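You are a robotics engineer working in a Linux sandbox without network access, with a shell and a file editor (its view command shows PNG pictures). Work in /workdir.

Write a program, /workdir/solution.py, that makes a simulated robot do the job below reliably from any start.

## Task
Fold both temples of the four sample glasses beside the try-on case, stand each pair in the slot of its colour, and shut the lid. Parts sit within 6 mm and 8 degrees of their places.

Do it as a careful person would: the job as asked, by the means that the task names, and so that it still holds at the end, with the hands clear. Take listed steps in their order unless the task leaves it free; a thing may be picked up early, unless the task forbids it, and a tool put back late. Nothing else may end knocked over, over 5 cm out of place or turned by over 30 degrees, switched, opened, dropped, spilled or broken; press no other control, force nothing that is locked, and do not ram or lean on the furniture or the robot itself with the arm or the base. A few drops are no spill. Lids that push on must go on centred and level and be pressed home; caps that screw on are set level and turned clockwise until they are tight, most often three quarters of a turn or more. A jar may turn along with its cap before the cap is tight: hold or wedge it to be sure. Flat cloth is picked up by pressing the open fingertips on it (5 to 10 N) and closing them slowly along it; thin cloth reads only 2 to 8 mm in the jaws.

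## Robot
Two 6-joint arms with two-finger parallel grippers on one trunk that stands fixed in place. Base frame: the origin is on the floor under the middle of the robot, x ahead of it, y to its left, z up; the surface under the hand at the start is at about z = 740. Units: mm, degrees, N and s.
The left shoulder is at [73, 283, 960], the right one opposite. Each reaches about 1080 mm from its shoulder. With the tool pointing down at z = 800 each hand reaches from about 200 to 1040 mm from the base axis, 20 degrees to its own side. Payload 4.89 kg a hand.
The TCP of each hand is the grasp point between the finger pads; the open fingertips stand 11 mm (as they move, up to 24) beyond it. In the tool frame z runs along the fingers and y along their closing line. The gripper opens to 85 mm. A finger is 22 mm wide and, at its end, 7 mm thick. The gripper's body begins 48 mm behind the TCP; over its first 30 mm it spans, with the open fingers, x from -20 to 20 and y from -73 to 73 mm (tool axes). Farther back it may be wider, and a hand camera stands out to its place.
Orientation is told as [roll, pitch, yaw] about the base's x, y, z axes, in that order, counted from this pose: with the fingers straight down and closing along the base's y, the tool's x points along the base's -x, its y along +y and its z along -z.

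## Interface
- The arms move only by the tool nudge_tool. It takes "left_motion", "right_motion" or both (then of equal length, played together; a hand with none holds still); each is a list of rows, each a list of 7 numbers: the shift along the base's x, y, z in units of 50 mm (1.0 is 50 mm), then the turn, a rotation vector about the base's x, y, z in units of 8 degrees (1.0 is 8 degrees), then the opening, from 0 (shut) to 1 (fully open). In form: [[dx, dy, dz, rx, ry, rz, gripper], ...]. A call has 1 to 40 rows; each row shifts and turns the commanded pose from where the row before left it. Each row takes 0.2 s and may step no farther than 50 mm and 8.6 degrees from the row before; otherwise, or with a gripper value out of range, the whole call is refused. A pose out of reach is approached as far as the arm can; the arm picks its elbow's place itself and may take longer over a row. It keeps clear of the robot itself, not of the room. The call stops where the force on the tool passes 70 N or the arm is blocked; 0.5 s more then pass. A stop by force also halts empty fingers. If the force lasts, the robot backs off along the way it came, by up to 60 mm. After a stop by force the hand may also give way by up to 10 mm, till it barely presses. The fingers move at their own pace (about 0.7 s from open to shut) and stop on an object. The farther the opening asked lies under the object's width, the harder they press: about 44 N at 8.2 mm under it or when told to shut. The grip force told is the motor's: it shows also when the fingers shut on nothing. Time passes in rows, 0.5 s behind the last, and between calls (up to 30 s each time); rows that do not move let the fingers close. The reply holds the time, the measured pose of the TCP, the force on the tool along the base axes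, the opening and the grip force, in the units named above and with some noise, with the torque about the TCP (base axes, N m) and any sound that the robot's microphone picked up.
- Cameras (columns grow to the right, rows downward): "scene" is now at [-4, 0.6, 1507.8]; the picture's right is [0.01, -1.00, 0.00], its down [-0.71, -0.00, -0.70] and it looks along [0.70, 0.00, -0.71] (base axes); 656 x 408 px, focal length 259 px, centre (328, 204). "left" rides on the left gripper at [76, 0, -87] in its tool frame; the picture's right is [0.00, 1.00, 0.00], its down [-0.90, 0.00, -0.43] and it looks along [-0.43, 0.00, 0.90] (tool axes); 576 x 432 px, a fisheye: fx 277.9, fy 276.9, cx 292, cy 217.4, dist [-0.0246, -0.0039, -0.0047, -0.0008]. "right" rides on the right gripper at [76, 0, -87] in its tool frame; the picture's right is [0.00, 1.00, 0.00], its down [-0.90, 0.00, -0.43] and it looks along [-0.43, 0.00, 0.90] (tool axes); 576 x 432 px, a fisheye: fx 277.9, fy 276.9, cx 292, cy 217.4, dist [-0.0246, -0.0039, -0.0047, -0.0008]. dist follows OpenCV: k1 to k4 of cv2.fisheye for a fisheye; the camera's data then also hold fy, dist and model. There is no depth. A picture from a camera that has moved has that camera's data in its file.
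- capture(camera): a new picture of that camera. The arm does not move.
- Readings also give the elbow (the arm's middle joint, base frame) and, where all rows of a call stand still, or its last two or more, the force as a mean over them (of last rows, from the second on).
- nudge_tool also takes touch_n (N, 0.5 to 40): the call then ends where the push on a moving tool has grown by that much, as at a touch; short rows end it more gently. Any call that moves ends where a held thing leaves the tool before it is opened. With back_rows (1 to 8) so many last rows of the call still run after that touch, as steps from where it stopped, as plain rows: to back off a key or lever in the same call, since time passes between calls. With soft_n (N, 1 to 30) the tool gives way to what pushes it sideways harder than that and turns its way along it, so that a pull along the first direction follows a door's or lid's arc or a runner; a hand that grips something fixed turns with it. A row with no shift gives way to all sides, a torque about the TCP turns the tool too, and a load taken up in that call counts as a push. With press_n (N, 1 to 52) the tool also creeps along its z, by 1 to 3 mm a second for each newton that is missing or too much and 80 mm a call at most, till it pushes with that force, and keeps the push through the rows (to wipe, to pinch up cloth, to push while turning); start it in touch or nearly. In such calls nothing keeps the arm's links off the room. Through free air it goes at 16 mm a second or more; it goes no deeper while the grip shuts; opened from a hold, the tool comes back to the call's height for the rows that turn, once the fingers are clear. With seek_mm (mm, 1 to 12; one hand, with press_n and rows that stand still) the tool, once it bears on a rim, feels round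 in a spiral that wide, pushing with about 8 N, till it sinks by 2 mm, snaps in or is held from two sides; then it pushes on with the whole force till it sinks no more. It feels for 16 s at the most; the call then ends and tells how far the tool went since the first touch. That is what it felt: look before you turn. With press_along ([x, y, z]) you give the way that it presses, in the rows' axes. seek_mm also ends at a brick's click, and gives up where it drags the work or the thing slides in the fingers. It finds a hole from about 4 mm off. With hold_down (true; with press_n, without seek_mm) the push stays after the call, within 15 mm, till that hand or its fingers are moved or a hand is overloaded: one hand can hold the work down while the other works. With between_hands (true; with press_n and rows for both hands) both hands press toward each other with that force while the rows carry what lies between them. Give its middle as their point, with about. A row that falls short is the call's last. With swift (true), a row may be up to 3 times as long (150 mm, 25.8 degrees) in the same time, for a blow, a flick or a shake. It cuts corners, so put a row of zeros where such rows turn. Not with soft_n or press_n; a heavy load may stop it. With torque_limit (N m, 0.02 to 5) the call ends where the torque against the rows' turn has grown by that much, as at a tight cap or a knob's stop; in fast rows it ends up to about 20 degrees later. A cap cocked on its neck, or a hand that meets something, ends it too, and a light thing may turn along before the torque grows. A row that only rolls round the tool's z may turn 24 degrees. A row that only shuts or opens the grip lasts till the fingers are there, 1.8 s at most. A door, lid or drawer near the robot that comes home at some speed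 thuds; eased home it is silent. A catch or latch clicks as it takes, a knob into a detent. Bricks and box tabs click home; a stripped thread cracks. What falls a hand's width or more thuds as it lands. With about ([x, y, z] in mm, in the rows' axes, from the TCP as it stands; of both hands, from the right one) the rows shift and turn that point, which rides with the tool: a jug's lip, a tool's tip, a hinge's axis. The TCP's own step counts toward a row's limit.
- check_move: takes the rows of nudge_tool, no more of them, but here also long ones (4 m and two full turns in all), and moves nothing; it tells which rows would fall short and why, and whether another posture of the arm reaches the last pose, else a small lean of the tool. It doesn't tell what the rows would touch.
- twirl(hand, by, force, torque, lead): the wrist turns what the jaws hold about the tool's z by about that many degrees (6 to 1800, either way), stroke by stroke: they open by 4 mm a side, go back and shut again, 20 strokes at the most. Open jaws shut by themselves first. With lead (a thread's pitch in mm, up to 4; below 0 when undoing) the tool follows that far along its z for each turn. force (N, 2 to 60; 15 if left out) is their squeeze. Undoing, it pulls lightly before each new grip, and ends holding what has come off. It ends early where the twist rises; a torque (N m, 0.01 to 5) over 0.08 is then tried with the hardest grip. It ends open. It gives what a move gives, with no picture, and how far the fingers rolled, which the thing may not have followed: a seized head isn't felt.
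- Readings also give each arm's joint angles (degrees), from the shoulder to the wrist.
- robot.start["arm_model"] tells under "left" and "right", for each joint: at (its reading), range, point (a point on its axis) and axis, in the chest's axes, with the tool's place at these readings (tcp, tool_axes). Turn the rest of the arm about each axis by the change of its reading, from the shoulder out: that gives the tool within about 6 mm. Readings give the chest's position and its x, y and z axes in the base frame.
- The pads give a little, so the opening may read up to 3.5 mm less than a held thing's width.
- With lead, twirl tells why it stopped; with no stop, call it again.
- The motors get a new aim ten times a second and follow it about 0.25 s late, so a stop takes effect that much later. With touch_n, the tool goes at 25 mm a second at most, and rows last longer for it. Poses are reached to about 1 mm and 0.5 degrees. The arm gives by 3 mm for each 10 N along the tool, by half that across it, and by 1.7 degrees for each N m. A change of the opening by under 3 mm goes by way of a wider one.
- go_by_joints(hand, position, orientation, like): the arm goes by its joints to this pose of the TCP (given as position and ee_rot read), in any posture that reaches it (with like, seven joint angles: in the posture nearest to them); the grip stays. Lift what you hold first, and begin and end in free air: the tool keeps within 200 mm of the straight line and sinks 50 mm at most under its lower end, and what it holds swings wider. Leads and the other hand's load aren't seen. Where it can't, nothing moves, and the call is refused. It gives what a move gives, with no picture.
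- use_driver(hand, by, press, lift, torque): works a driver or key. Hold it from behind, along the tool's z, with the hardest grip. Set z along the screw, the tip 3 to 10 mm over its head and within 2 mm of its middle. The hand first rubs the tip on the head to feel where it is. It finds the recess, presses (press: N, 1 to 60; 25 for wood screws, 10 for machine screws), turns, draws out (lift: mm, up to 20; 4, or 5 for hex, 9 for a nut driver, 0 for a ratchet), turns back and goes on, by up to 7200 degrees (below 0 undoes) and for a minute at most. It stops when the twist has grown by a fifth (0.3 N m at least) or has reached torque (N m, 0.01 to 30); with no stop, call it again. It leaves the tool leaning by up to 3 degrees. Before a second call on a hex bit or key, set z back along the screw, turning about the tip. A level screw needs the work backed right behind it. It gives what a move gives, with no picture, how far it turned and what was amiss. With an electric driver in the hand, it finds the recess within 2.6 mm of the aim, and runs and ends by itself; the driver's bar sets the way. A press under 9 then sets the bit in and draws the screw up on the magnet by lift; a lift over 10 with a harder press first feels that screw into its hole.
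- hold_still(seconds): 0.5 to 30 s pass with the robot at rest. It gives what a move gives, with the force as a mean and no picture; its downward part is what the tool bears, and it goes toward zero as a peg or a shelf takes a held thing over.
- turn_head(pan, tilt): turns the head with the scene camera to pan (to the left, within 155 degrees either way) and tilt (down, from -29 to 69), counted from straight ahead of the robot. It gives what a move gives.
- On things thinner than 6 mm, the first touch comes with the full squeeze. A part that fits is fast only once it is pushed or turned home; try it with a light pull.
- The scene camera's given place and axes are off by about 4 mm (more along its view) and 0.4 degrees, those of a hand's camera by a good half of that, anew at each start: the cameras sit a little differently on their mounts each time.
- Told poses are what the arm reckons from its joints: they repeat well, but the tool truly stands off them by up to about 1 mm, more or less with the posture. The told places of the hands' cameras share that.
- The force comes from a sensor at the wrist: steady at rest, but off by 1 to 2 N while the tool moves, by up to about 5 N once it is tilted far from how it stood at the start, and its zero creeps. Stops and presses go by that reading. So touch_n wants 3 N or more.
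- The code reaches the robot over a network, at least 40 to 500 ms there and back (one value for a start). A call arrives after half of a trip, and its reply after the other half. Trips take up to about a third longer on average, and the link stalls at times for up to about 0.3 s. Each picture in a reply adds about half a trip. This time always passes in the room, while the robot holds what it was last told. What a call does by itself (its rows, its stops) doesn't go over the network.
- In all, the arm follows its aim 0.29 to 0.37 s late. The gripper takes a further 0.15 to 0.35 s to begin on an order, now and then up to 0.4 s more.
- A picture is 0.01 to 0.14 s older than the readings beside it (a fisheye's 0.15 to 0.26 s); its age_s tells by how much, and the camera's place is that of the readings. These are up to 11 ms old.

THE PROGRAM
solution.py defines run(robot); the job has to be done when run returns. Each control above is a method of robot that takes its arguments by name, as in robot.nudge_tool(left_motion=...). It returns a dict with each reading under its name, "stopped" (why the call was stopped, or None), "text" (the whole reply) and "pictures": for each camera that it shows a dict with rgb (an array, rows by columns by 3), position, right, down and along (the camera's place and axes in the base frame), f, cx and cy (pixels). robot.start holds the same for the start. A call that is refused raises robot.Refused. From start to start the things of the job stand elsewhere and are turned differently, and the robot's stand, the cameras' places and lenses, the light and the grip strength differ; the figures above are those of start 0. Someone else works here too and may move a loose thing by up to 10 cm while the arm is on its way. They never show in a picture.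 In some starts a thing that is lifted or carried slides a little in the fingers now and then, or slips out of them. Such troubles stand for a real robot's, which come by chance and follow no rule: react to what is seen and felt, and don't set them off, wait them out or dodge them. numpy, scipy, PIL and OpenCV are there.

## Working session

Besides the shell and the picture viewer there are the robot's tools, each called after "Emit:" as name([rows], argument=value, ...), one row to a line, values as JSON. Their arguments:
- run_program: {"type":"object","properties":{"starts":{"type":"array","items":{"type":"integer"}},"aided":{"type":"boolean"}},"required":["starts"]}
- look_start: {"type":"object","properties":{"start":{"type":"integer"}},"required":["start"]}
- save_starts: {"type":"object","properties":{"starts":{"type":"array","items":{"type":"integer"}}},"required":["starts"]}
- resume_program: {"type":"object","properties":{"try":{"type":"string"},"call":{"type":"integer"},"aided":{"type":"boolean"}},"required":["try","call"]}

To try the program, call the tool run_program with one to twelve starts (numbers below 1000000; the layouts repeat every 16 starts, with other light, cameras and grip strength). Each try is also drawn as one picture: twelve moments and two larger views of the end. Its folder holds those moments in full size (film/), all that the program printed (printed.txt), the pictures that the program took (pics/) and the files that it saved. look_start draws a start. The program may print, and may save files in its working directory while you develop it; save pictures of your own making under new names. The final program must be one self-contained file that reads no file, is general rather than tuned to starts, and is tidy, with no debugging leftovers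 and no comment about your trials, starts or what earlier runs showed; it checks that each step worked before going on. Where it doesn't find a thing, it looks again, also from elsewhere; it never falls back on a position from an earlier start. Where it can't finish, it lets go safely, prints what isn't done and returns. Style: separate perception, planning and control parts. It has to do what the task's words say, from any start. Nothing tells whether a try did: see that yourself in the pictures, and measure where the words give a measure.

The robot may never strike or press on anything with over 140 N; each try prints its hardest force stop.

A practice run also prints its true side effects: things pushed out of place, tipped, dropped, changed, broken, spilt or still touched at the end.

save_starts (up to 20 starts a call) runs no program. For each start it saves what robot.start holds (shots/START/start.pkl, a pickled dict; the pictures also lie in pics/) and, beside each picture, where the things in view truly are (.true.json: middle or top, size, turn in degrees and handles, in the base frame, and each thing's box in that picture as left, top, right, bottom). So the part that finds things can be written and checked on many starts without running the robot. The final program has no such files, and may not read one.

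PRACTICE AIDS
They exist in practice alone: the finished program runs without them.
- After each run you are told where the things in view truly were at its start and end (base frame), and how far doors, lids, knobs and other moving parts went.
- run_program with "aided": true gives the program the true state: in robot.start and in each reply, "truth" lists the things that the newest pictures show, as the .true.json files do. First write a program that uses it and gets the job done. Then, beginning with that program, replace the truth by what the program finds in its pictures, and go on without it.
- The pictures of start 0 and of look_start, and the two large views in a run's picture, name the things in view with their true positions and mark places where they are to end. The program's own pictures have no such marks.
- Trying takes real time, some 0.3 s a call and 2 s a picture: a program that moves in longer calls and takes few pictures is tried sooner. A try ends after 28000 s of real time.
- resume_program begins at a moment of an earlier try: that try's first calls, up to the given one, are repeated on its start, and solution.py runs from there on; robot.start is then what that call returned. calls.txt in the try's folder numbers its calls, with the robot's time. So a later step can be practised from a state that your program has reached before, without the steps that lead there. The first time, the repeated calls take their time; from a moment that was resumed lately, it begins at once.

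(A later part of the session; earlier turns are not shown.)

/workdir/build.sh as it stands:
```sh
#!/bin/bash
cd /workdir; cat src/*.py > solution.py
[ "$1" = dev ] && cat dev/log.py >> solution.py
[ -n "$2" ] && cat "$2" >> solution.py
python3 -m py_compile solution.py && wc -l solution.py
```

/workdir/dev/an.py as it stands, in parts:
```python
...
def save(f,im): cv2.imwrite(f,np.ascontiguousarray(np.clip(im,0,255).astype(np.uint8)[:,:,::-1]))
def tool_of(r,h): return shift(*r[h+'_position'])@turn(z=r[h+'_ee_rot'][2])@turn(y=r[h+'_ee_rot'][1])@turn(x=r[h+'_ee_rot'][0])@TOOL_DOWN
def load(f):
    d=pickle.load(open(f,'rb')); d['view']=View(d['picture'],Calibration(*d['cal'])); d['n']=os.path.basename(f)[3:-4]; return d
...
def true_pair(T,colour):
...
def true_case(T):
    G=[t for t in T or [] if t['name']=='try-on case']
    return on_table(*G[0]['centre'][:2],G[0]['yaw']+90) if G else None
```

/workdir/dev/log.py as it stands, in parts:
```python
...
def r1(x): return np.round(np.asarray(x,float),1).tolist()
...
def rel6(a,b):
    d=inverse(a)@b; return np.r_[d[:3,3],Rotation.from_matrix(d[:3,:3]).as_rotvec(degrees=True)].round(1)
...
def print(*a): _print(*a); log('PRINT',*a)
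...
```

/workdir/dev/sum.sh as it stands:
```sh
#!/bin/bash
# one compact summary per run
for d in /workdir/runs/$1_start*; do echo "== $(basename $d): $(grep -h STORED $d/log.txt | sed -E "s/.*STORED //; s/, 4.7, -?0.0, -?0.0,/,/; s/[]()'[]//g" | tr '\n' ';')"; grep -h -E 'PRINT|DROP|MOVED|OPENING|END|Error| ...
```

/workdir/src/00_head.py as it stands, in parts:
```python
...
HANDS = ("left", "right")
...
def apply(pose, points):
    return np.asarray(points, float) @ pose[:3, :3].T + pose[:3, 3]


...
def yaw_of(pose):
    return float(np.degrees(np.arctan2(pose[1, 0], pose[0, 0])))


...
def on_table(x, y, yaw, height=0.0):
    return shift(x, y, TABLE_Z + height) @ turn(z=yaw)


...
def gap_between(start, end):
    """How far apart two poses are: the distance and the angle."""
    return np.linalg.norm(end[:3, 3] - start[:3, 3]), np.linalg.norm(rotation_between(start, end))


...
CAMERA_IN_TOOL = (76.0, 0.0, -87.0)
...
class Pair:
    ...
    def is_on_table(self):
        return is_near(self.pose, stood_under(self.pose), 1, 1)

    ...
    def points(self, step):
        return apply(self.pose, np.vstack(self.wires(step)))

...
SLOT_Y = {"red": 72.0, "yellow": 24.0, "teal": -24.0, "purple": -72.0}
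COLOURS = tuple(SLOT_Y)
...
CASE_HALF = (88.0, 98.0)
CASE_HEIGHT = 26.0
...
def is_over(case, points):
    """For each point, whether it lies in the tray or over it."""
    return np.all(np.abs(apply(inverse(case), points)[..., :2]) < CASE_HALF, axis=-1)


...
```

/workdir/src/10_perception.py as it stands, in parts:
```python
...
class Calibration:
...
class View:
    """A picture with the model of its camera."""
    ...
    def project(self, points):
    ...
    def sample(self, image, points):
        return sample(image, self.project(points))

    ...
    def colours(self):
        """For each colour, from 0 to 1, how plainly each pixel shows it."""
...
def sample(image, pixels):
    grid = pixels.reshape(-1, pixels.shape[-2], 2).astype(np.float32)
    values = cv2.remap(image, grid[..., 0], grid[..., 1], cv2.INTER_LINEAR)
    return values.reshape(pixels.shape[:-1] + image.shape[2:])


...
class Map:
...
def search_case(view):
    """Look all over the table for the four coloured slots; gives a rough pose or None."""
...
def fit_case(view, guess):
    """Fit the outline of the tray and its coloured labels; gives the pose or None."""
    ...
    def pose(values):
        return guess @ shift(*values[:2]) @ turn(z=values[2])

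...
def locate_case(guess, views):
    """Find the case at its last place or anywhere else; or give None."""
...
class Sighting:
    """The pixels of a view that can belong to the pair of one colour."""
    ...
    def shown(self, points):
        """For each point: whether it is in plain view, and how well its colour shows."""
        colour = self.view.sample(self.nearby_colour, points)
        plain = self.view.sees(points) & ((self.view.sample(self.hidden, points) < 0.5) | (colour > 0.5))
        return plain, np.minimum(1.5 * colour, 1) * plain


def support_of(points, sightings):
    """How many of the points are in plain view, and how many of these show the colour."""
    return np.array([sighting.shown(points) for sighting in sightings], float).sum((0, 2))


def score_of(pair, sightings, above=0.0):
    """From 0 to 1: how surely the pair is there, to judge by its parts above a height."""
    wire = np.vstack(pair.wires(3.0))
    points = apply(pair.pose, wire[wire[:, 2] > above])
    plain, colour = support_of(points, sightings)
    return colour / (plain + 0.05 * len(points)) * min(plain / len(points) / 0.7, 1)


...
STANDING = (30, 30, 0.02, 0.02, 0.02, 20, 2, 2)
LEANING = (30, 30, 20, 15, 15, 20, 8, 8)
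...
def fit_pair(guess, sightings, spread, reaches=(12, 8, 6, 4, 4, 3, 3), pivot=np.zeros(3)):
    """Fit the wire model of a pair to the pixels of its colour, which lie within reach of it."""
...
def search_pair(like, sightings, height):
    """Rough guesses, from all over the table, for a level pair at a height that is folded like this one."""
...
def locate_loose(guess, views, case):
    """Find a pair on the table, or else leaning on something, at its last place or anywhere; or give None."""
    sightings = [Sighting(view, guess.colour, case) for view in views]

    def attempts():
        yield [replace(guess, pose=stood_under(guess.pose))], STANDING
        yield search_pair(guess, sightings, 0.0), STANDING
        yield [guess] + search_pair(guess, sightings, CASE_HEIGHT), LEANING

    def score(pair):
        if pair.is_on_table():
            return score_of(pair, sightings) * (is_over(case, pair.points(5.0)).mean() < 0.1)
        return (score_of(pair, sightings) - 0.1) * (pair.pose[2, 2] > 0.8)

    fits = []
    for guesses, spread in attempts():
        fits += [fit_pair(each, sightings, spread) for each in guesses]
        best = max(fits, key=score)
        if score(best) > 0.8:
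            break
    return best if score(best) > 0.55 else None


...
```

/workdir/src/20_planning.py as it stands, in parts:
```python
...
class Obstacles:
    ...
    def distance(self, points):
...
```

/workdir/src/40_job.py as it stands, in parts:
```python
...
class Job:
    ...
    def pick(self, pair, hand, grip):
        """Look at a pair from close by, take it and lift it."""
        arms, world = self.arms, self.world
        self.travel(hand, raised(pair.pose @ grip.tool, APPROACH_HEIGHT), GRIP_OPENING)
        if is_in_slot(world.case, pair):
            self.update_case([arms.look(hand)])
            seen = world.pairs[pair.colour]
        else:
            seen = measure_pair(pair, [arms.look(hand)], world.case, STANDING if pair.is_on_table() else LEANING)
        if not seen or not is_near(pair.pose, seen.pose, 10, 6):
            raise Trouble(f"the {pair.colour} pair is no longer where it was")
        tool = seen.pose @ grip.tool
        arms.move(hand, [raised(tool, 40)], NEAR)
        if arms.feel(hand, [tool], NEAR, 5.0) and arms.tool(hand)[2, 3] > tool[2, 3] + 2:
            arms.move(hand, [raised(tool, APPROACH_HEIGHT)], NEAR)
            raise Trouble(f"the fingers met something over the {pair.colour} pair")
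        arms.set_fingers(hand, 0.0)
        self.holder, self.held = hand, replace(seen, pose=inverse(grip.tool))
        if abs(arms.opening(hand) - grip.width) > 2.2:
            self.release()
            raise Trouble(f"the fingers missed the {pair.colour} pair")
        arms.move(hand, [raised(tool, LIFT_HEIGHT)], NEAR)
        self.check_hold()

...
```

```bash
cd /workdir && sed -i 's/STANDING if pair.is_on_table() else LEANING)/STANDING)/' src/40_job.py && cat > t12.py <<'E'
exec(open('dev/an.py').read())
def first(run):
    F=sorted(glob.glob(f'runs/{run}/cap*.pkl')); D=[pickle.load(open(f,'rb')) for f in F[:7]]
    cal={d['camera']:d['cal'] for d in [pickle.load(open(f,'rb')) for f in F[5:14]]}
    H=[d for d in D if d['camera'] in HANDS][:4]
    V=[View(dict(d['picture'],position=apply(tool_of(d['readings'],d['camera']),CAMERA_IN_TOOL)),Calibration(*cal[d['camera']])) for d in H]
    case=locate_case(true_case(D[0]['truth']),[V[1],V[3]])
    T={c:next((t for d in H for t in [true_pair(d['truth'],c)] if t),None) for c in COLOURS}
    return [V[1],V[3],V[0],V[2]],case,T
if __name__=='__main__':
  V,case,T=first('017_start14')
  for c in ('teal','yellow'):
    S=[Sighting(v,c,case) for v in V]; t=T[c]; print(c,'true score',score_of(t,S),t.pose[:2,3],yaw_of(t.pose))
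    for g in search_pair(Pair(c,on_table(0,0,0)),S,0.0):
        p=fit_pair(g,S,STANDING); print('  ',g.pose[:2,3],round(yaw_of(g.pose)),'->',p.pose[:2,3].round(),round(yaw_of(p.pose)),round(score_of(p,S),2),is_over(case,p.points(5.)).mean().round(2))
  save('/tmp/a.png',np.vstack([np.hstack([v.rgb for v in V[:2]]),np.hstack([np.dstack([255*Sighting(v,'teal',case).colour]*3) for v in V[:2]])]))
E
python3 t12.py
```

```text
teal true score 0.5110341171021412 [ 643. -219.] 178.71747291728983
   [1022.  628.] 70 -> [1019.  623.] 73 0.1 0.0
   [ 641. -218.] 180 -> [ 642. -218.] 179 0.54 0.0
   [ 647. -218.] 175 -> [ 642. -218.] 178 0.54 0.0
   [ 647. -218.] 175 -> [ 642. -218.] 178 0.54 0.0
   [ 641. -218.] 180 -> [ 642. -218.] 179 0.54 0.0
yellow true score 0.7995275144284505 [607. 123.] -4.000000000000001
   [608. 127.] -5 -> [607. 124.] -4 0.8 0.0
   [611. 124.] 0 -> [607. 124.] -4 0.8 0.0
   [608. 124.] -5 -> [607. 124.] -4 0.8 0.0
   [611. 121.] 0 -> [607. 124.] -4 0.8 0.0
   [605. 121.] -5 -> [607. 124.] -4 0.8 0.0
```

View /tmp/a.png

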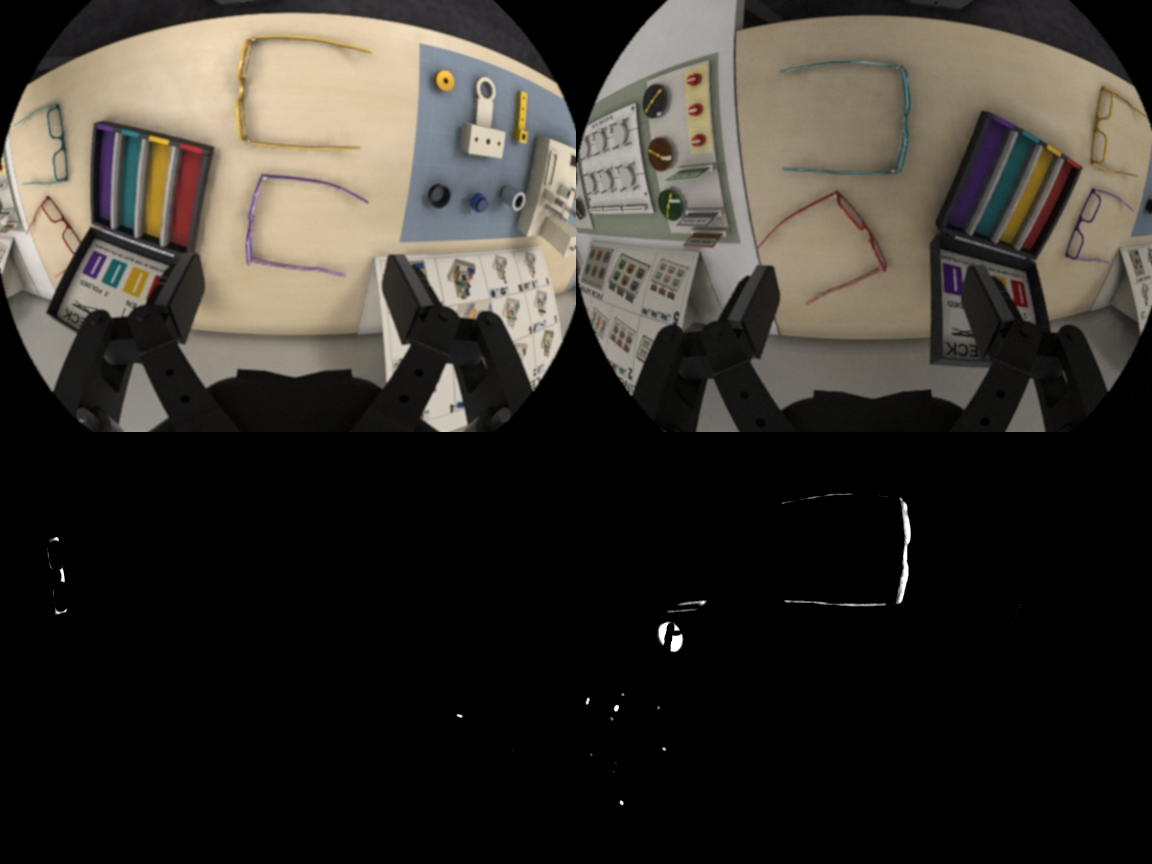

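```bash
cd /workdir && cat > t13.py <<'E'
exec(open('t12.py').read().split("if __name__")[0])
def per_view(p,S):
    pts=p.points(3.0); out=[]
    for s in S:
        pl,co=s.shown(pts); out.append((pl.mean(),co.sum()/max(pl.sum(),1),np.linalg.norm(s.view.position-p.pose[:3,3])))
    return np.array(out)
R=[]
for run in sys.argv[2:]:
    run=os.path.basename(run)
    V,case,T=first(run)
    for c,t in T.items():
        if t is None: continue
        S=[Sighting(v,c,case) for v in V]; p=fit_pair(t,S,STANDING); row=dict(run=run,c=c,true=per_view(p,S),s=score_of(p,S),s2=score_of(p,S[:2]))
        for s in S:
            m=np.zeros(s.colour.shape,np.uint8)
            for u in s.view.project(t.points(2.)).round().astype(int): cv2.circle(m,tuple(map(int,u)),9,1,-1)
            s.colour=s.colour*(1-m); r,cc=np.nonzero(s.colour>0.1); s.pixels=np.c_[cc,r].astype(float); s.weights=s.colour[r,cc]; s.__dict__.pop('nearby_colour',None)
        fs=[fit_pair(g,S[:2],LEANING) for g in search_pair(Pair(c,on_table(0,0,0)),S[:2],CASE_HEIGHT)[-3:]]
        row['false']=[(per_view(f,S),score_of(f,S[:2]),f.pose[:3,3]) for f in fs]; R.append(row)
pickle.dump(R,open(sys.argv[1],'wb'))
E
(python3 t13.py /tmp/r1.pkl runs/013_start* runs/014_start* & python3 t13.py /tmp/r2.pkl runs/015_start* runs/017_start2*; wait); python3 - <<'E'
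import pickle,numpy as np
R=pickle.load(open('/tmp/r1.pkl','rb'))+pickle.load(open('/tmp/r2.pkl','rb'))
def sc(a,k):
    w=(a[:,2].min()/a[:,2])**k; pl=(w*a[:,0]).sum(); co=(w*a[:,0]*a[:,1]).sum()
    return co/(pl+0.05)*min(pl/0.7,1)
for k in(0,2,4,6):
  for n in (2,4):
    t=np.sort([sc(r['true'][:n],k) for r in R]); f=np.sort([sc(x[0][:n],k) for r in R for x in r['false']])
    print(k,n,'true',t[:8].round(2),'false',f[-6:].round(2))
for r in sorted(R,key=lambda r:sc(r['true'],4))[:6]: print(r['run'],r['c'],r['true'].round(2).tolist())
E
```

```text
0 2 true [0.53 0.55 0.56 0.56 0.56 0.58 0.58 0.58] false [0.39 0.39 0.42 0.47 0.47 0.5 ]
0 4 true [0.53 0.53 0.53 0.58 0.58 0.58 0.61 0.63] false [0.41 0.43 0.44 0.47 0.49 0.5 ]
2 2 true [0.6  0.61 0.62 0.63 0.65 0.65 0.65 0.66] false [0.43 0.43 0.47 0.47 0.48 0.5 ]
2 4 true [0.62 0.69 0.7  0.7  0.72 0.72 0.72 0.73] false [0.41 0.41 0.42 0.47 0.49 0.5 ]
4 2 true [0.64 0.65 0.65 0.66 0.69 0.7  0.71 0.72] false [0.45 0.45 0.47 0.47 0.5  0.5 ]
4 4 true [0.68 0.75 0.76 0.77 0.78 0.79 0.79 0.79] false [0.42 0.42 0.42 0.47 0.49 0.5 ]
6 2 true [0.67 0.67 0.68 0.7  0.72 0.72 0.74 0.75] false [0.46 0.46 0.47 0.47 0.5  0.51]
6 4 true [0.71 0.77 0.79 0.8  0.81 0.81 0.82 0.82] false [0.42 0.42 0.43 0.47 0.49 0.5 ]
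015_start14 teal [[0.92, 0.33, 538.75], [1.0, 0.75, 358.54], [0.81, 0.3, 574.82], [0.64, 0.83, 385.69]]
015_start7 red [[0.62, 0.17, 570.65], [0.76, 0.96, 507.28], [0.57, 0.15, 501.97], [0.93, 0.99, 417.41]]
014_start4 teal [[0.96, 0.65, 551.1], [1.0, 0.78, 372.81], [0.76, 0.49, 577.23], [0.58, 0.9, 385.06]]
014_start4 purple [[0.8, 0.94, 499.07], [0.4, 0.0, 565.49], [1.0, 0.99, 399.51], [0.75, 0.3, 488.36]]
015_start18 teal [[0.85, 0.63, 549.08], [1.0, 0.83, 359.17], [0.83, 0.58, 582.81], [0.64, 0.86, 384.05]]
015_start7 teal [[0.78, 0.46, 576.59], [0.97, 0.78, 375.5], [0.89, 0.52, 596.14], [0.86, 0.95, 374.43]]
```

```bash
cd /workdir && python3 - <<'E'
p='src/10_perception.py'; s=open(p).read()
s=s.replace('''    """How many of the points are in plain view, and how many of these show the colour."""
    return np.array([sighting.shown(points) for sighting in sightings], float).sum((0, 2))
''','''    """How many of the points are in plain view, and how many of these show the colour.

    Thin parts pale with distance, so a far view counts for less than a near one.
    """
    distances = np.array([max(np.linalg.norm(sighting.view.position - points.mean(0)), 350)
                          for sighting in sightings])
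    counts = np.array([sighting.shown(points) for sighting in sightings], float).sum(2)
    return (distances.min() / distances) ** 5 @ counts
''')
s=s.replace('''        if score(best) > 0.8:
            break
    return best if score(best) > 0.55 else None''','''        if score(best) > 0.75:
            break
    return best if score(best) > 0.5 else None''')
open(p,'w').write(s)
E
cat > t14.py <<'E'
exec(open('t12.py').read().split("if __name__")[0])
def lean(p): return np.degrees(np.arccos(min(p[2,2],1)))
for run in sys.argv[1:]:
    run=os.path.basename(run); V,case,T=first(run); out=[]
    for c,t in T.items():
        if t is None: continue
        t0=time.time(); r=locate_loose(Pair(c,on_table(0,0,0)),V,case); dt=time.time()-t0
        r2=r and locate_loose(r,V[:2],case)
        out.append(f"{c[0]} "+(f"{score_of(r,[Sighting(v,c,case) for v in V]):.2f} e{gap_between(r.pose,t.pose)[0]:.1f}{'' if r.is_on_table() else ' LEAN'} {dt:.0f}s"+('' if r2 and r2.is_on_table() and gap_between(r2.pose,t.pose)[0]<5 else f' near:{r2 and rel6(r2.pose,t.pose)}') if r else 'NONE'))
    print(run,' | '.join(out),flush=True)
E
(python3 t14.py runs/013_start* runs/014_start* > /tmp/1.txt & python3 t14.py runs/015_start* runs/017_start2* > /tmp/2.txt; wait); cat /tmp/1.txt /tmp/2.txt
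```

```text
013_start10 r 0.97 e1.3 5s | y 0.95 e0.9 4s | t 0.88 e1.2 4s | p 0.93 e0.6 4s
013_start11 r 0.95 e1.4 5s | y 0.96 e1.5 5s | t 0.89 e0.9 4s | p 0.94 e1.1 4s
013_start12 r 0.95 e1.5 4s | y 0.95 e1.5 4s | t 0.81 e1.2 4s | p 0.93 e1.4 5s
013_start2 r 0.95 e3.5 5s | y 0.83 e2.8 4s | t 0.85 e2.8 5s | p 0.92 e2.8 5s
013_start3 r 0.94 e1.9 5s | y 0.95 e2.0 5s | t 0.83 e3.1 4s | p 0.92 e2.5 4s
013_start5 r 0.96 e1.7 5s | y 0.93 e0.9 5s | t 0.86 e2.2 4s | p 0.89 e0.7 4s
013_start6 r 0.89 e1.5 4s | y 0.90 e2.5 4s | t 0.81 e1.8 4s | p 0.87 e3.2 4s
013_start9 r 0.95 e1.9 4s | y 0.96 e2.5 4s | t 0.93 e2.7 4s | p 0.94 e1.4 4s
014_start0 r 0.97 e1.2 4s | y 0.96 e1.9 4s | t 0.91 e2.1 4s | p 0.94 e1.6 4s
014_start1 r 0.95 e0.9 4s | y 0.94 e2.0 4s | t 0.89 e1.8 4s | p 0.87 e1.2 4s
014_start3 r 0.95 e1.2 4s | y 0.95 e1.5 4s | t 0.83 e2.5 4s | p 0.92 e1.2 4s
014_start4 r 0.88 e1.7 4s | y 0.91 e1.0 5s | t 0.77 e0.8 4s | p 0.82 e1.5 4s
015_start13 r 0.90 e2.0 5s | y 0.88 e2.2 5s | t 0.89 e2.1 5s | p 0.91 e1.6 4s
015_start14 r 0.94 e0.7 4s | y 0.84 e0.8 4s | t 0.71 e1.7 8s | p 0.91 e1.2 4s
015_start15 r 0.95 e1.0 4s | y 0.92 e2.8 5s | t 0.88 e1.9 4s | p 0.89 e0.5 4s
015_start16 r 0.96 e0.6 5s | y 0.94 e0.6 5s | t 0.88 e1.5 5s | p 0.93 e1.2 4s
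015_start17 r 0.96 e1.0 4s | y 0.94 e0.8 4s | t 0.84 e0.5 4s | p 0.87 e1.1 5s
015_start18 r 0.95 e1.9 5s | y 0.84 e0.7 4s | t 0.79 e1.4 4s | p 0.93 e0.9 4s
015_start19 r 0.94 e1.0 4s | y 0.94 e0.4 4s | t 0.90 e1.8 4s | p 0.92 e0.4 4s
015_start20 r 0.88 e0.7 4s | y 0.94 e0.5 4s | t 0.85 e0.9 4s | p 0.86 e0.7 4s
015_start24 r 0.95 e0.9 4s | y 0.95 e1.7 4s | t 0.85 e2.2 4s | p 0.93 e0.9 4s
015_start7 r 0.82 e2.1 4s | y 0.91 e0.6 4s | t 0.82 e0.5 4s | p 0.91 e3.0 4s
017_start21 r 0.96 e1.8 4s | y 0.94 e0.6 4s | t 0.89 e2.2 4s | p 0.90 e1.4 4s
017_start26 r 0.96 e0.8 4s | y 0.95 e1.3 4s | t 0.86 e1.3 4s | p 0.94 e0.5 4s
```

```bash
cd /workdir
./build.sh dev dev/drop.py; grep -n "STANDING" src/40_job.py
```

```text
1723 solution.py
270:            seen = measure_pair(pair, [arms.look(hand)], world.case, STANDING)
```

Emit:
run_program(starts=[12,22,27,30], aided=true)

```text
start 12: the program ran to its end; ended at 813 s after 291 calls; force stops 0; side effects: none; picture: runs/018_start12/film.png
truly, at the start (base frame, mm): try-on case middle [787.0, 13.0, 753.0], turned -105.0 degrees; sample glasses middle [849.0, -184.0, 758.0], turned -164.0 degrees; sample glasses middle [642.0, 205.0, 758.0], turned 14.0 degrees; sample glasses middle [654.0, -145.0, 758.0], turned 178.0 degrees; sample glasses middle [891.0, 182.0, 758.0], turned 3.0 degrees; yellow left temple middle [557.0, 257.0, 747.0], turned to 0.0 degrees (shut 0.0, open 89.0); teal right temple middle [581.0, -213.0, 747.0], turned to 0.0 degrees (shut 0.0, open 89.0); yellow right temple middle [692.0, 292.0, 747.0], turned to 0.0 degrees (shut 0.0, open 89.0); teal left temple middle [721.0, -219.0, 747.0], turned to 0.0 degrees (shut 0.0, open 89.0); edging block middle [613.0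, -400.0, 756.0], turned -90.0 degrees; edging block middle [658.0, -400.0, 756.0], turned -90.0 degrees; edging block middle [703.0, -400.0, 756.0], turned -90.0 degrees; job ticket middle [745.0, -412.0, 773.0], turned -90.0 degrees; purple left temple middle [817.0, 249.0, 747.0], turned to 0.0 degrees (shut 0.0, open 89.0); red right temple middle [801.0, -271.0, 747.0], turned to 0.0 degrees (shut 0.0, open 89.0); tinted blank middle [628.0, -477.0, 764.0], turned -55.0 degrees
truly, at the end (base frame, mm): try-on case middle [787.0, 13.0, 753.0], turned -105.0 degrees; sample glasses middle [805.0, 85.0, 763.0], turned 166.0 degrees; sample glasses middle [794.0, 32.0, 763.0], turned -14.0 degrees; sample glasses middle [781.0, -8.0, 763.0], turned 165.0 degrees; sample glasses middle [767.0, -54.0, 763.0], turned 166.0 degrees; edging block middle [613.0, -400.0, 756.0], turned -90.0 degrees; tinted blank middle [628.0, -477.0, 764.0], turned -55.0 degrees; thumb nut middle [627.0, 485.0, 747.0], turned -90.0 degrees; edging block middle [658.0, -400.0, 756.0], turned -90.0 degrees; edging block middle [703.0, -400.0, 756.0], turned -90.0 degrees; tinted blank middle [713.0, -477.0, 764.0], turned -115.0 degrees; job ticket middle [745.0, -412.0, 773.0], turned -90.0 degrees; telescope bridge middle [664.0, 565.0, 753.0], turned -90.0 degrees; blank board middle [723.0, -443.0, 750.0], turned -90.0 degrees; marker arm middle [649.0, 655.0, 750.0], turned -90.0 degrees; tinted blank middle [798.0, -477.0, 764.0], turned -30.0 degrees
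truly, parts that move: yellow left temple turns from 0 (shut) to 89 (open) degrees: 0 at the start, 0 to 85.2 on the way, 84.3 at the end; teal right temple turns from 0 (shut) to 89 (open) degrees: 0 at the start, 0 to 85.3 on the way, 85.2 at the end; yellow right temple turns from 0 (shut) to 89 (open) degrees: 0 at the start, 0 to 89 on the way, 88.8 at the end; teal left temple turns from 0 (shut) to 89 (open) degrees: 0 at the start, 0 to 89 on the way, 89 at the end; purple left temple turns from 0 (shut) to 89 (open) degrees: 0 at the start, 0 to 85.2 on the way, 85.2 at the end; red right temple turns from 0 (shut) to 89 (open) degrees: 0 at the start, 0 to 85.2 on the way, 85.2 at the end; purple right temple turns from 0 (shut) to 89 (open) degrees: 0 at the start, 0 to 89 on the way, 89 at the end; try-on case lid turns from 0 (shut) to 112 (open) degrees: 112 at the start, -0 to 112 on the way, -0 at the end
Trouble: the yellow pair isn't in the fingers.
Trouble: the teal pair isn't in the fingers.
Trouble: the red pair isn't in the fingers.
Trouble: the purple pair isn't in the fingers.
All four pairs are stored and the lid is shut.

start 22: the program ran to its end; ended at 559 s after 240 calls; force stops 0; side effects: none; picture: runs/018_start22/film.png
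truly, at the start (base frame, mm): try-on case middle [689.0, 33.0, 753.0], turned -107.0 degrees; sample glasses middle [829.0, -121.0, 758.0], turned 174.0 degrees; sample glasses middle [609.0, 194.0, 758.0], turned -7.0 degrees; sample glasses middle [620.0, -158.0, 758.0], turned 163.0 degrees; sample glasses middle [898.0, 134.0, 758.0], turned 34.0 degrees; teal right temple middle [532.0, -207.0, 747.0], turned to 0.0 degrees (shut 0.0, open 89.0); teal left temple middle [666.0, -247.0, 747.0], turned to 0.0 degrees (shut 0.0, open 89.0); yellow right temple middle [687.0, 256.0, 747.0], turned to 0.0 degrees (shut 0.0, open 89.0); red right temple middle [752.0, -185.0, 747.0], turned to 0.0 degrees (shut 0.0, open 89.0); yellow left temple middle [548.0, 274.0, 747.0], turned to 0.0 degrees (shut 0.0, open 89.0); try-on case lid middle [825.0, -8.0, 842.0], turned to 112.0 degrees (shut 0.0, open 112.0); purple left temple middle [800.0, 154.0, 747.0], turned to 0.0 degrees (shut 0.0, open 89.0); thumb nut middle [577.0, 435.0, 747.0], turned -90.0 degrees; edging block middle [608.0, -450.0, 756.0], turned -90.0 degrees; edging block middle [563.0, -450.0, 756.0], turned -90.0 degrees; edging block middle [653.0, -450.0, 756.0], turned -90.0 degrees
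truly, at the end (base frame, mm): try-on case middle [689.0, 33.0, 753.0], turned -107.0 degrees; sample glasses middle [709.0, 105.0, 763.0], turned 163.0 degrees; sample glasses middle [695.0, 61.0, 763.0], turned 163.0 degrees; sample glasses middle [681.0, 14.0, 763.0], turned 163.0 degrees; sample glasses middle [620.0, 142.0, 783.0], turned 82.0 degrees; edging block middle [563.0, -450.0, 756.0], turned -90.0 degrees; thumb nut middle [577.0, 435.0, 747.0], turned -90.0 degrees; tinted blank middle [578.0, -527.0, 764.0], turned -55.0 degrees; edging block middle [608.0, -450.0, 756.0], turned -90.0 degrees; edging block middle [653.0, -450.0, 756.0], turned -90.0 degrees; telescope bridge middle [614.0, 515.0, 753.0], turned -90.0 degrees; tinted blank middle [663.0, -527.0, 764.0], turned -115.0 degrees; job ticket middle [695.0, -462.0, 773.0], turned -90.0 degrees; marker arm middle [599.0, 605.0, 750.0], turned -90.0 degrees; purple right temple middle [563.0, 216.0, 754.0], turned to 3.3 degrees (shut 0.0, open 89.0); blank board middle [673.0, -493.0, 750.0], turned -90.0 degrees
truly, parts that move: teal right temple turns from 0 (shut) to 89 (open) degrees: 0 at the start, 0 to 85.2 on the way, 85.2 at the end; teal left temple turns from 0 (shut) to 89 (open) degrees: 0 at the start, 0 to 89 on the way, 89 at the end; yellow right temple turns from 0 (shut) to 89 (open) degrees: 0 at the start, 0 to 85.2 on the way, 85.2 at the end; red right temple turns from 0 (shut) to 89 (open) degrees: 0 at the start, 0 to 85.2 on the way, 84.9 at the end; yellow left temple turns from 0 (shut) to 89 (open) degrees: 0 at the start, 0 to 89 on the way, 89 at the end; try-on case lid turns from 0 (shut) to 112 (open) degrees: 112 at the start, 112 to 112 on the way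, 112 at the end; purple left temple turns from 0 (shut) to 89 (open) degrees: 0 at the start, 0 to 1.3 on the way, 0.3 at the end; purple right temple turns from 0 (shut) to 89 (open) degrees: 0 at the start, 0 to 3.3 on the way, 3.3 at the end
Trouble: the yellow pair isn't in the fingers.
Trouble: the teal pair isn't in the fingers.
Trouble: the red pair isn't in the fingers.
Trouble: the purple pair isn't in the fingers.
Trouble: the case isn't to be seen.
Trouble: the case isn't to be seen.
Trouble: the case isn't to be seen.
Trouble: the case isn't to be seen.
Trouble: the case isn't to be seen.
Not done: the purple pair isn't in its slot; the lid isn't shut.

start 27: the program ran to its end; ended at 665 s after 289 calls; force stops 0; side effects: none; picture: runs/018_start27/film.png
truly, at the start (base frame, mm): try-on case middle [781.0, 41.0, 753.0], turned -98.0 degrees; sample glasses middle [828.0, -149.0, 758.0], turned -140.0 degrees; sample glasses middle [660.0, 244.0, 758.0], turned 24.0 degrees; sample glasses middle [675.0, -136.0, 758.0], turned 153.0 degrees; sample glasses middle [845.0, 265.0, 758.0], turned -17.0 degrees; teal right temple middle [581.0, -169.0, 747.0], turned to 0.0 degrees (shut 0.0, open 89.0); yellow right temple middle [695.0, 338.0, 747.0], turned to 0.0 degrees (shut 0.0, open 89.0); teal left temple middle [706.0, -232.0, 747.0], turned to 0.0 degrees (shut 0.0, open 89.0); purple left temple middle [799.0, 354.0, 747.0], turned to 0.0 degrees (shut 0.0, open 89.0); yellow left temple middle [567.0, 281.0, 747.0], turned to 0.0 degrees (shut 0.0, open 89.0); red right temple middle [820.0, -249.0, 747.0], turned to 0.0 degrees (shut 0.0, open 89.0); thumb nut middle [627.0, 485.0, 747.0], turned -90.0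 degrees; edging block middle [658.0, -400.0, 756.0], turned -90.0 degrees; edging block middle [613.0, -400.0, 756.0], turned -90.0 degrees; edging block middle [703.0, -400.0, 756.0], turned -90.0 degrees; purple right temple middle [933.0, 313.0, 747.0], turned to 0.0 degrees (shut 0.0, open 89.0)
truly, at the end (base frame, mm): try-on case middle [781.0, 41.0, 753.0], turned -98.0 degrees; edging block middle [613.0, -400.0, 756.0], turned -90.0 degrees; tinted blank middle [628.0, -477.0, 764.0], turned -55.0 degrees; thumb nut middle [627.0, 485.0, 747.0], turned -90.0 degrees; edging block middle [658.0, -400.0, 756.0], turned -90.0 degrees; edging block middle [703.0, -400.0, 756.0], turned -90.0 degrees; tinted blank middle [713.0, -477.0, 764.0], turned -115.0 degrees; job ticket middle [745.0, -412.0, 773.0], turned -90.0 degrees; telescope bridge middle [664.0, 565.0, 753.0], turned -90.0 degrees; blank board middle [723.0, -443.0, 750.0], turned -90.0 degrees; marker arm middle [649.0, 655.0, 750.0], turned -90.0 degrees; tinted blank middle [798.0, -477.0, 764.0], turned -30.0 degrees; job ticket middle [815.0, -412.0, 773.0], turned -90.0 degrees
truly, parts that move: teal right temple turns from 0 (shut) to 89 (open) degrees: 0 at the start, 0 to 89 on the way, 89 at the end; yellow right temple turns from 0 (shut) to 89 (open) degrees: 0 at the start, 0 to 89 on the way, 89 at the end; teal left temple turns from 0 (shut) to 89 (open) degrees: 0 at the start, 0 to 85.2 on the way, 85.2 at the end; purple left temple turns from 0 (shut) to 89 (open) degrees: 0 at the start, 0 to 89 on the way, 89 at the end; yellow left temple turns from 0 (shut) to 89 (open) degrees: 0 at the start, 0 to 85.2 on the way, 85.2 at the end; red right temple turns from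 0 (shut) to 89 (open) degrees: 0 at the start, 0 to 89 on the way, 89 at the end; purple right temple turns from 0 (shut) to 89 (open) degrees: 0 at the start, 0 to 85.2 on the way, 85.2 at the end; try-on case lid turns from 0 (shut) to 112 (open) degrees: 112 at the start, -0 to 112 on the way, -0 at the end
Trouble: the yellow pair isn't in the fingers.
Trouble: the teal pair isn't in the fingers.
Trouble: the red pair isn't in the fingers.
Trouble: the purple pair isn't in the fingers.
All four pairs are stored and the lid is shut.

start 30: the program ran to its end; ended at 787 s after 347 calls; force stops 0; side effects: none; picture: runs/018_start30/film.png
truly, at the start (base frame, mm): try-on case middle [736.0, -43.0, 753.0], turned -108.0 degrees; sample glasses middle [800.0, -265.0, 758.0], turned -150.0 degrees; sample glasses middle [607.0, 123.0, 758.0], turned -4.0 degrees; sample glasses middle [643.0, -219.0, 758.0], turned 178.0 degrees; sample glasses middle [791.0, 126.0, 758.0], turned -9.0 degrees; yellow left temple middle [543.0, 199.0, 747.0], turned to 0.0 degrees (shut 0.0, open 89.0); yellow right temple middle [682.0, 189.0, 747.0], turned to 0.0 degrees (shut 0.0, open 89.0); thumb nut middle [577.0, 385.0, 747.0], turned -90.0 degrees; teal left temple middle [711.0, -292.0, 747.0], turned to 0.0 degrees (shut 0.0, open 89.0); purple left temple middle [733.0, 208.0, 747.0], turned to 0.0 degrees (shut 0.0, open 89.0); teal right temple middle [571.0, -288.0, 747.0], turned to 0.0 degrees (shut 0.0, open 89.0); red right temple middle [775.0, -362.0, 747.0], turned to -0.0 degrees (shut 0.0, open 89.0); try-on case lid middle [871.0, -87.0, 842.0], turned to 112.0 degrees (shut 0.0, open 112.0); telescope bridge middle [614.0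, 465.0, 753.0], turned -90.0 degrees; job ticket middle [695.0, -512.0, 773.0], turned -90.0 degrees; edging block middle [653.0, -500.0, 756.0], turned -90.0 degrees
truly, at the end (base frame, mm): try-on case middle [736.0, -43.0, 753.0], turned -108.0 degrees; sample glasses middle [755.0, 23.0, 763.0], turned -17.0 degrees; sample glasses middle [742.0, -12.0, 767.0], turned -17.0 degrees; sample glasses middle [728.0, -63.0, 763.0], turned 163.0 degrees; sample glasses middle [711.0, -114.0, 763.0], turned -17.0 degrees; edging block middle [563.0, -500.0, 756.0], turned -90.0 degrees; thumb nut middle [577.0, 385.0, 747.0], turned -90.0 degrees; edging block middle [608.0, -500.0, 756.0], turned -90.0 degrees; tinted blank middle [578.0, -577.0, 764.0], turned -55.0 degrees; telescope bridge middle [614.0, 465.0, 753.0], turned -90.0 degrees; marker arm middle [599.0, 555.0, 750.0], turned -90.0 degrees; edging block middle [653.0, -500.0, 756.0], turned -90.0 degrees; job ticket middle [695.0, -512.0, 773.0], turned -90.0 degrees; tinted blank middle [663.0, -577.0, 764.0], turned -115.0 degrees; blank board middle [673.0, -543.0, 750.0], turned -90.0 degrees; eyepiece middle [752.0, 475.0, 756.0], turned -90.0 degrees
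truly, parts that move: yellow left temple turns from 0 (shut) to 89 (open) degrees: 0 at the start, 0 to 89 on the way, 89 at the end; yellow right temple turns from 0 (shut) to 89 (open) degrees: 0 at the start, 0 to 85.2 on the way, 85.2 at the end; teal left temple turns from 0 (shut) to 89 (open) degrees: 0 at the start, 0 to 89 on the way, 89 at the end; purple left temple turns from 0 (shut) to 89 (open) degrees: 0 at the start, 0 to 85.2 on the way, 85.2 at the end; teal right temple turns from 0 (shut) to 89 (open) degrees: 0 at the start, 0 to 85.2 on the way, 85.2 at the end; red right temple turns from 0 (shut) to 89 (open) degrees: -0 at the start, -0 to 89 on the way, 89 at the end; try-on case lid turns from 0 (shut) to 112 (open) degrees: 112 at the start, 112 to 112 on the way, 112 at the end; purple right temple turns from 0 (shut) to 89 (open) degrees: 0 at the start, 0 to 89 on the way, 89 at the end
Trouble: the yellow pair isn't in the fingers.
Trouble: the teal pair isn't in the fingers.
Trouble: the purple pair isn't in the fingers.
Trouble: the red pair isn't in the fingers.
Trouble: the fingers met something over the yellow pair.
Trouble: the yellow pair is no longer where it was.
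Trouble: the yellow pair is no longer where it was.
Trouble: the yellow pair is no longer where it was.
Trouble: the yellow pair is no longer where it was.
Trouble: the yellow pair is no longer where it was.
Not done: the yellow pair isn't in its slot; the lid isn't shut.
```

```bash
cd /workdir && dev/sum.sh 018 170 | grep -v -E "OPENING|isn't in the fingers"
```

```text
== 018_start12: yellow, -0.6, 21.6, 0.8;teal, -0.4, -21.8, 179.9;red, -1.2, 74.2, -179.7;purple, -2.0, -69.9, -178.8;
[86s c23] DROP yellow from [-115.5, 84.6, 80.1, 0.0, 0.0, -28.6] -> ([-134.3, 80.5, 14.1, -3.7, -11.5, -36.5], 'lean', 12, (1.8, 1.4))
[265s c89] DROP teal from [16.5, 74.8, 74.8, 0.0, 0.0, 128.9] -> ([18.5, 89.9, 28.4, -18.4, 2.4, 118.5], 'lean', 15, (0.2, 1.0))
[438s c155] DROP red from [-74.9, 0.1, 67.7, -0.0, -0.0, -106.2] -> ([-79.9, -6.7, 29.8, 7.8, -2.5, -114.1], 'lean', 7, (2.2, 0.4))
[607s c220] DROP purple from [-37.0, 113.8, 81.1, 0.0, 0.0, 75.7] -> ([-36.9, 127.7, 23.7, -13.1, 15.0, 67.3], 'lean', 19, (0.6, 8.1))
[813s c291] PRINT All four pairs are stored and the lid is shut.
[813s c291] END {'yellow', 'purple', 'teal', 'red'} True cpu 87
== 018_start22: yellow, -2.4, 28.5, -179.5;teal, -2.1, -20.5, -179.9;red, -2.9, 74.4, -179.9;
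[65s c22] DROP yellow from [-69.8, -3.5, 77.8, 0.0, 0.0, -24.0] -> ([-90.7, -6.0, 24.2, -9.7, -8.9, -25.6], 'lean', 13, (7.1, 2.7))
[222s c89] DROP teal from [-54.3, -70.4, 59.0, 0.0, 0.0, 139.2] -> ([-52.8, -74.2, 26.2, -5.7, -17.8, 145.0], 'lean', 14, (2.8, 0.0))
[370s c155] DROP red from [-83.3, -4.2, 82.0, 0.0, 0.0, 167.2] -> ([-109.5, 7.4, 21.6, -25.9, 1.9, 165.6], 'lean', 18, (6.7, 5.6))
[520s c220] DROP purple from [-61.4, 84.7, 70.8, 0.0, 0.0, 111.6] -> ([-93.4, 84.1, 25.1, -10.3, -8.9, 98.6], 'lean', 12, (0.3, 3.3))
[533s c228] PRINT Trouble: the case isn't to be seen.
[533s c230] PRINT Trouble: the case isn't to be seen.
[533s c232] PRINT Trouble: the case isn't to be seen.
[533s c234] PRINT Trouble: the case isn't to be seen.
[533s c236] PRINT Trouble: the case isn't to be seen.
[558s c240] PRINT Not done: the purple pair isn't in its slot; the lid isn't shut.
[558s c240] END {'red', 'teal', 'yellow'} False cpu 86
== 018_start27: yellow, -0.9, 21.1, 0.7;teal, -1.2, -20.4, -179.3;red, -1.8, 70.4, 0.3;purple, -1.6, -74.9, 0.3;
[67s c22] DROP yellow from [-104.6, -93.0, 62.5, 0.0, 0.0, 54.1] -> ([-125.2, -88.5, -0.3, 0.0, 0.0, 69.7], 'lean', 0, (3.1, 1.5))
[206s c87] DROP teal from [-83.8, 67.9, 59.5, 0.0, 0.0, 110.2] -> ([-104.5, 59.9, -0.3, 0.0, 0.0, 99.4], 'lean', 0, (0.8, 4.6))
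[345s c153] DROP red from [17.4, -79.2, 65.4, 0.0, 0.0, 164.1] -> ([7.2, -89.5, 28.2, 2.1, -20.7, 168.4], 'lean', 14, (1.2, 1.7))
[489s c218] DROP purple from [-28.3, 32.0, 72.0, 0.0, 0.0, -16.6] -> ([-38.4, 34.5, 37.5, -13.5, -11.2, -12.6], 'lean', 18, (1.7, 0.1))
[665s c289] PRINT All four pairs are stored and the lid is shut.
[665s c289] END {'red', 'purple', 'teal', 'yellow'} True cpu 68
== 018_start30: yellow, -0.8, 21.8, 0.2;teal, -1.4, -21.5, -179.4;purple, -1.8, -75.3, 0.6;red, -2.3, 68.6, 0.2;
[62s c22] DROP yellow from [-114.4, 34.2, 48.5, 0.0, 0.0, 43.2] -> ([-128.5, 33.4, -0.3, 0.0, 0.0, 62.9], 'lean', 0, (9.6, 1.2))
[195s c89] DROP teal from [-61.3, -98.5, 56.3, -0.0, -0.0, -135.9] -> ([-63.5, -103.8, 25.1, 4.8, 14.2, -141.1], 'lean', 11, (1.4, 2.1))
[335s c154] DROP purple from [-84.0, -95.8, 68.9, 0.0, 0.0, -48.0] -> ([-87.5, -90.3, 2.7, 18.4, -7.8, -47.9], 'lean', 19, (0.1, 0.5))
[484s c219] DROP red from [-77.6, 75.9, 62.9, 0.0, 0.0, -85.0] -> ([-73.4, 75.2, 28.2, -14.1, 3.5, -85.4], 'lean', 13, (2.1, 0.2))
[533s c239] MOVED yellow [742.0, -22.0, 744.7] -16 -> [737.3, -26.3, 761.8] -18 lean 63
[638s c287] PRINT Trouble: the fingers met something over the yellow pair.
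[647s c292] MOVED yellow [737.3, -26.4, 761.9] -18 -> [736.7, -29.4, 765.2] -17 lean 84
[666s c298] PRINT Trouble: the yellow pair is no longer where it was.
[693s c310] PRINT Trouble: the yellow pair is no longer where it was.
[725s c322] PRINT Trouble: the yellow pair is no longer where it was.
[754s c334] PRINT Trouble: the yellow pair is no longer where it was.
[781s c345] PRINT Trouble: the yellow pair is no longer where it was.
[787s c347] PRINT Not done: the yellow pair isn't in its slot; the lid isn't shut.
[787s c347] END {'purple', 'red', 'teal'} False cpu 117
```

```bash
cd /workdir && cat > t15.py <<'E'
exec(open('dev/an.py').read())
F=[f for f in sorted(glob.glob('runs/018_start22/cap*.pkl')) if int(f[-7:-4])>225][:2]
D=[load(f) for f in F]; case=true_case(D[0]['truth']); ims=[]
for d in D:
    v=d['view']; labels={colour: apply(case, [(4 - CASE_HALF[0], middle + y, CASE_HEIGHT) for y in range(-12, 13, 3)]) for colour, middle in SLOT_Y.items()}
    print({c:round(float(v.sample(v.colours[c],p).mean()),2) for c,p in labels.items()}, fit_case(v,d['case']) is not None, search_case(v) is not None)
    ims.append(np.clip(v.rgb,0,255))
save('/tmp/a.png',np.hstack(ims))
E
python3 t15.py
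```

```text
{'red': 0.02, 'yellow': 0.0, 'teal': 1.0, 'purple': 1.0} False True
{'red': 0.17, 'yellow': 0.17, 'teal': 1.0, 'purple': 1.0} False True
```

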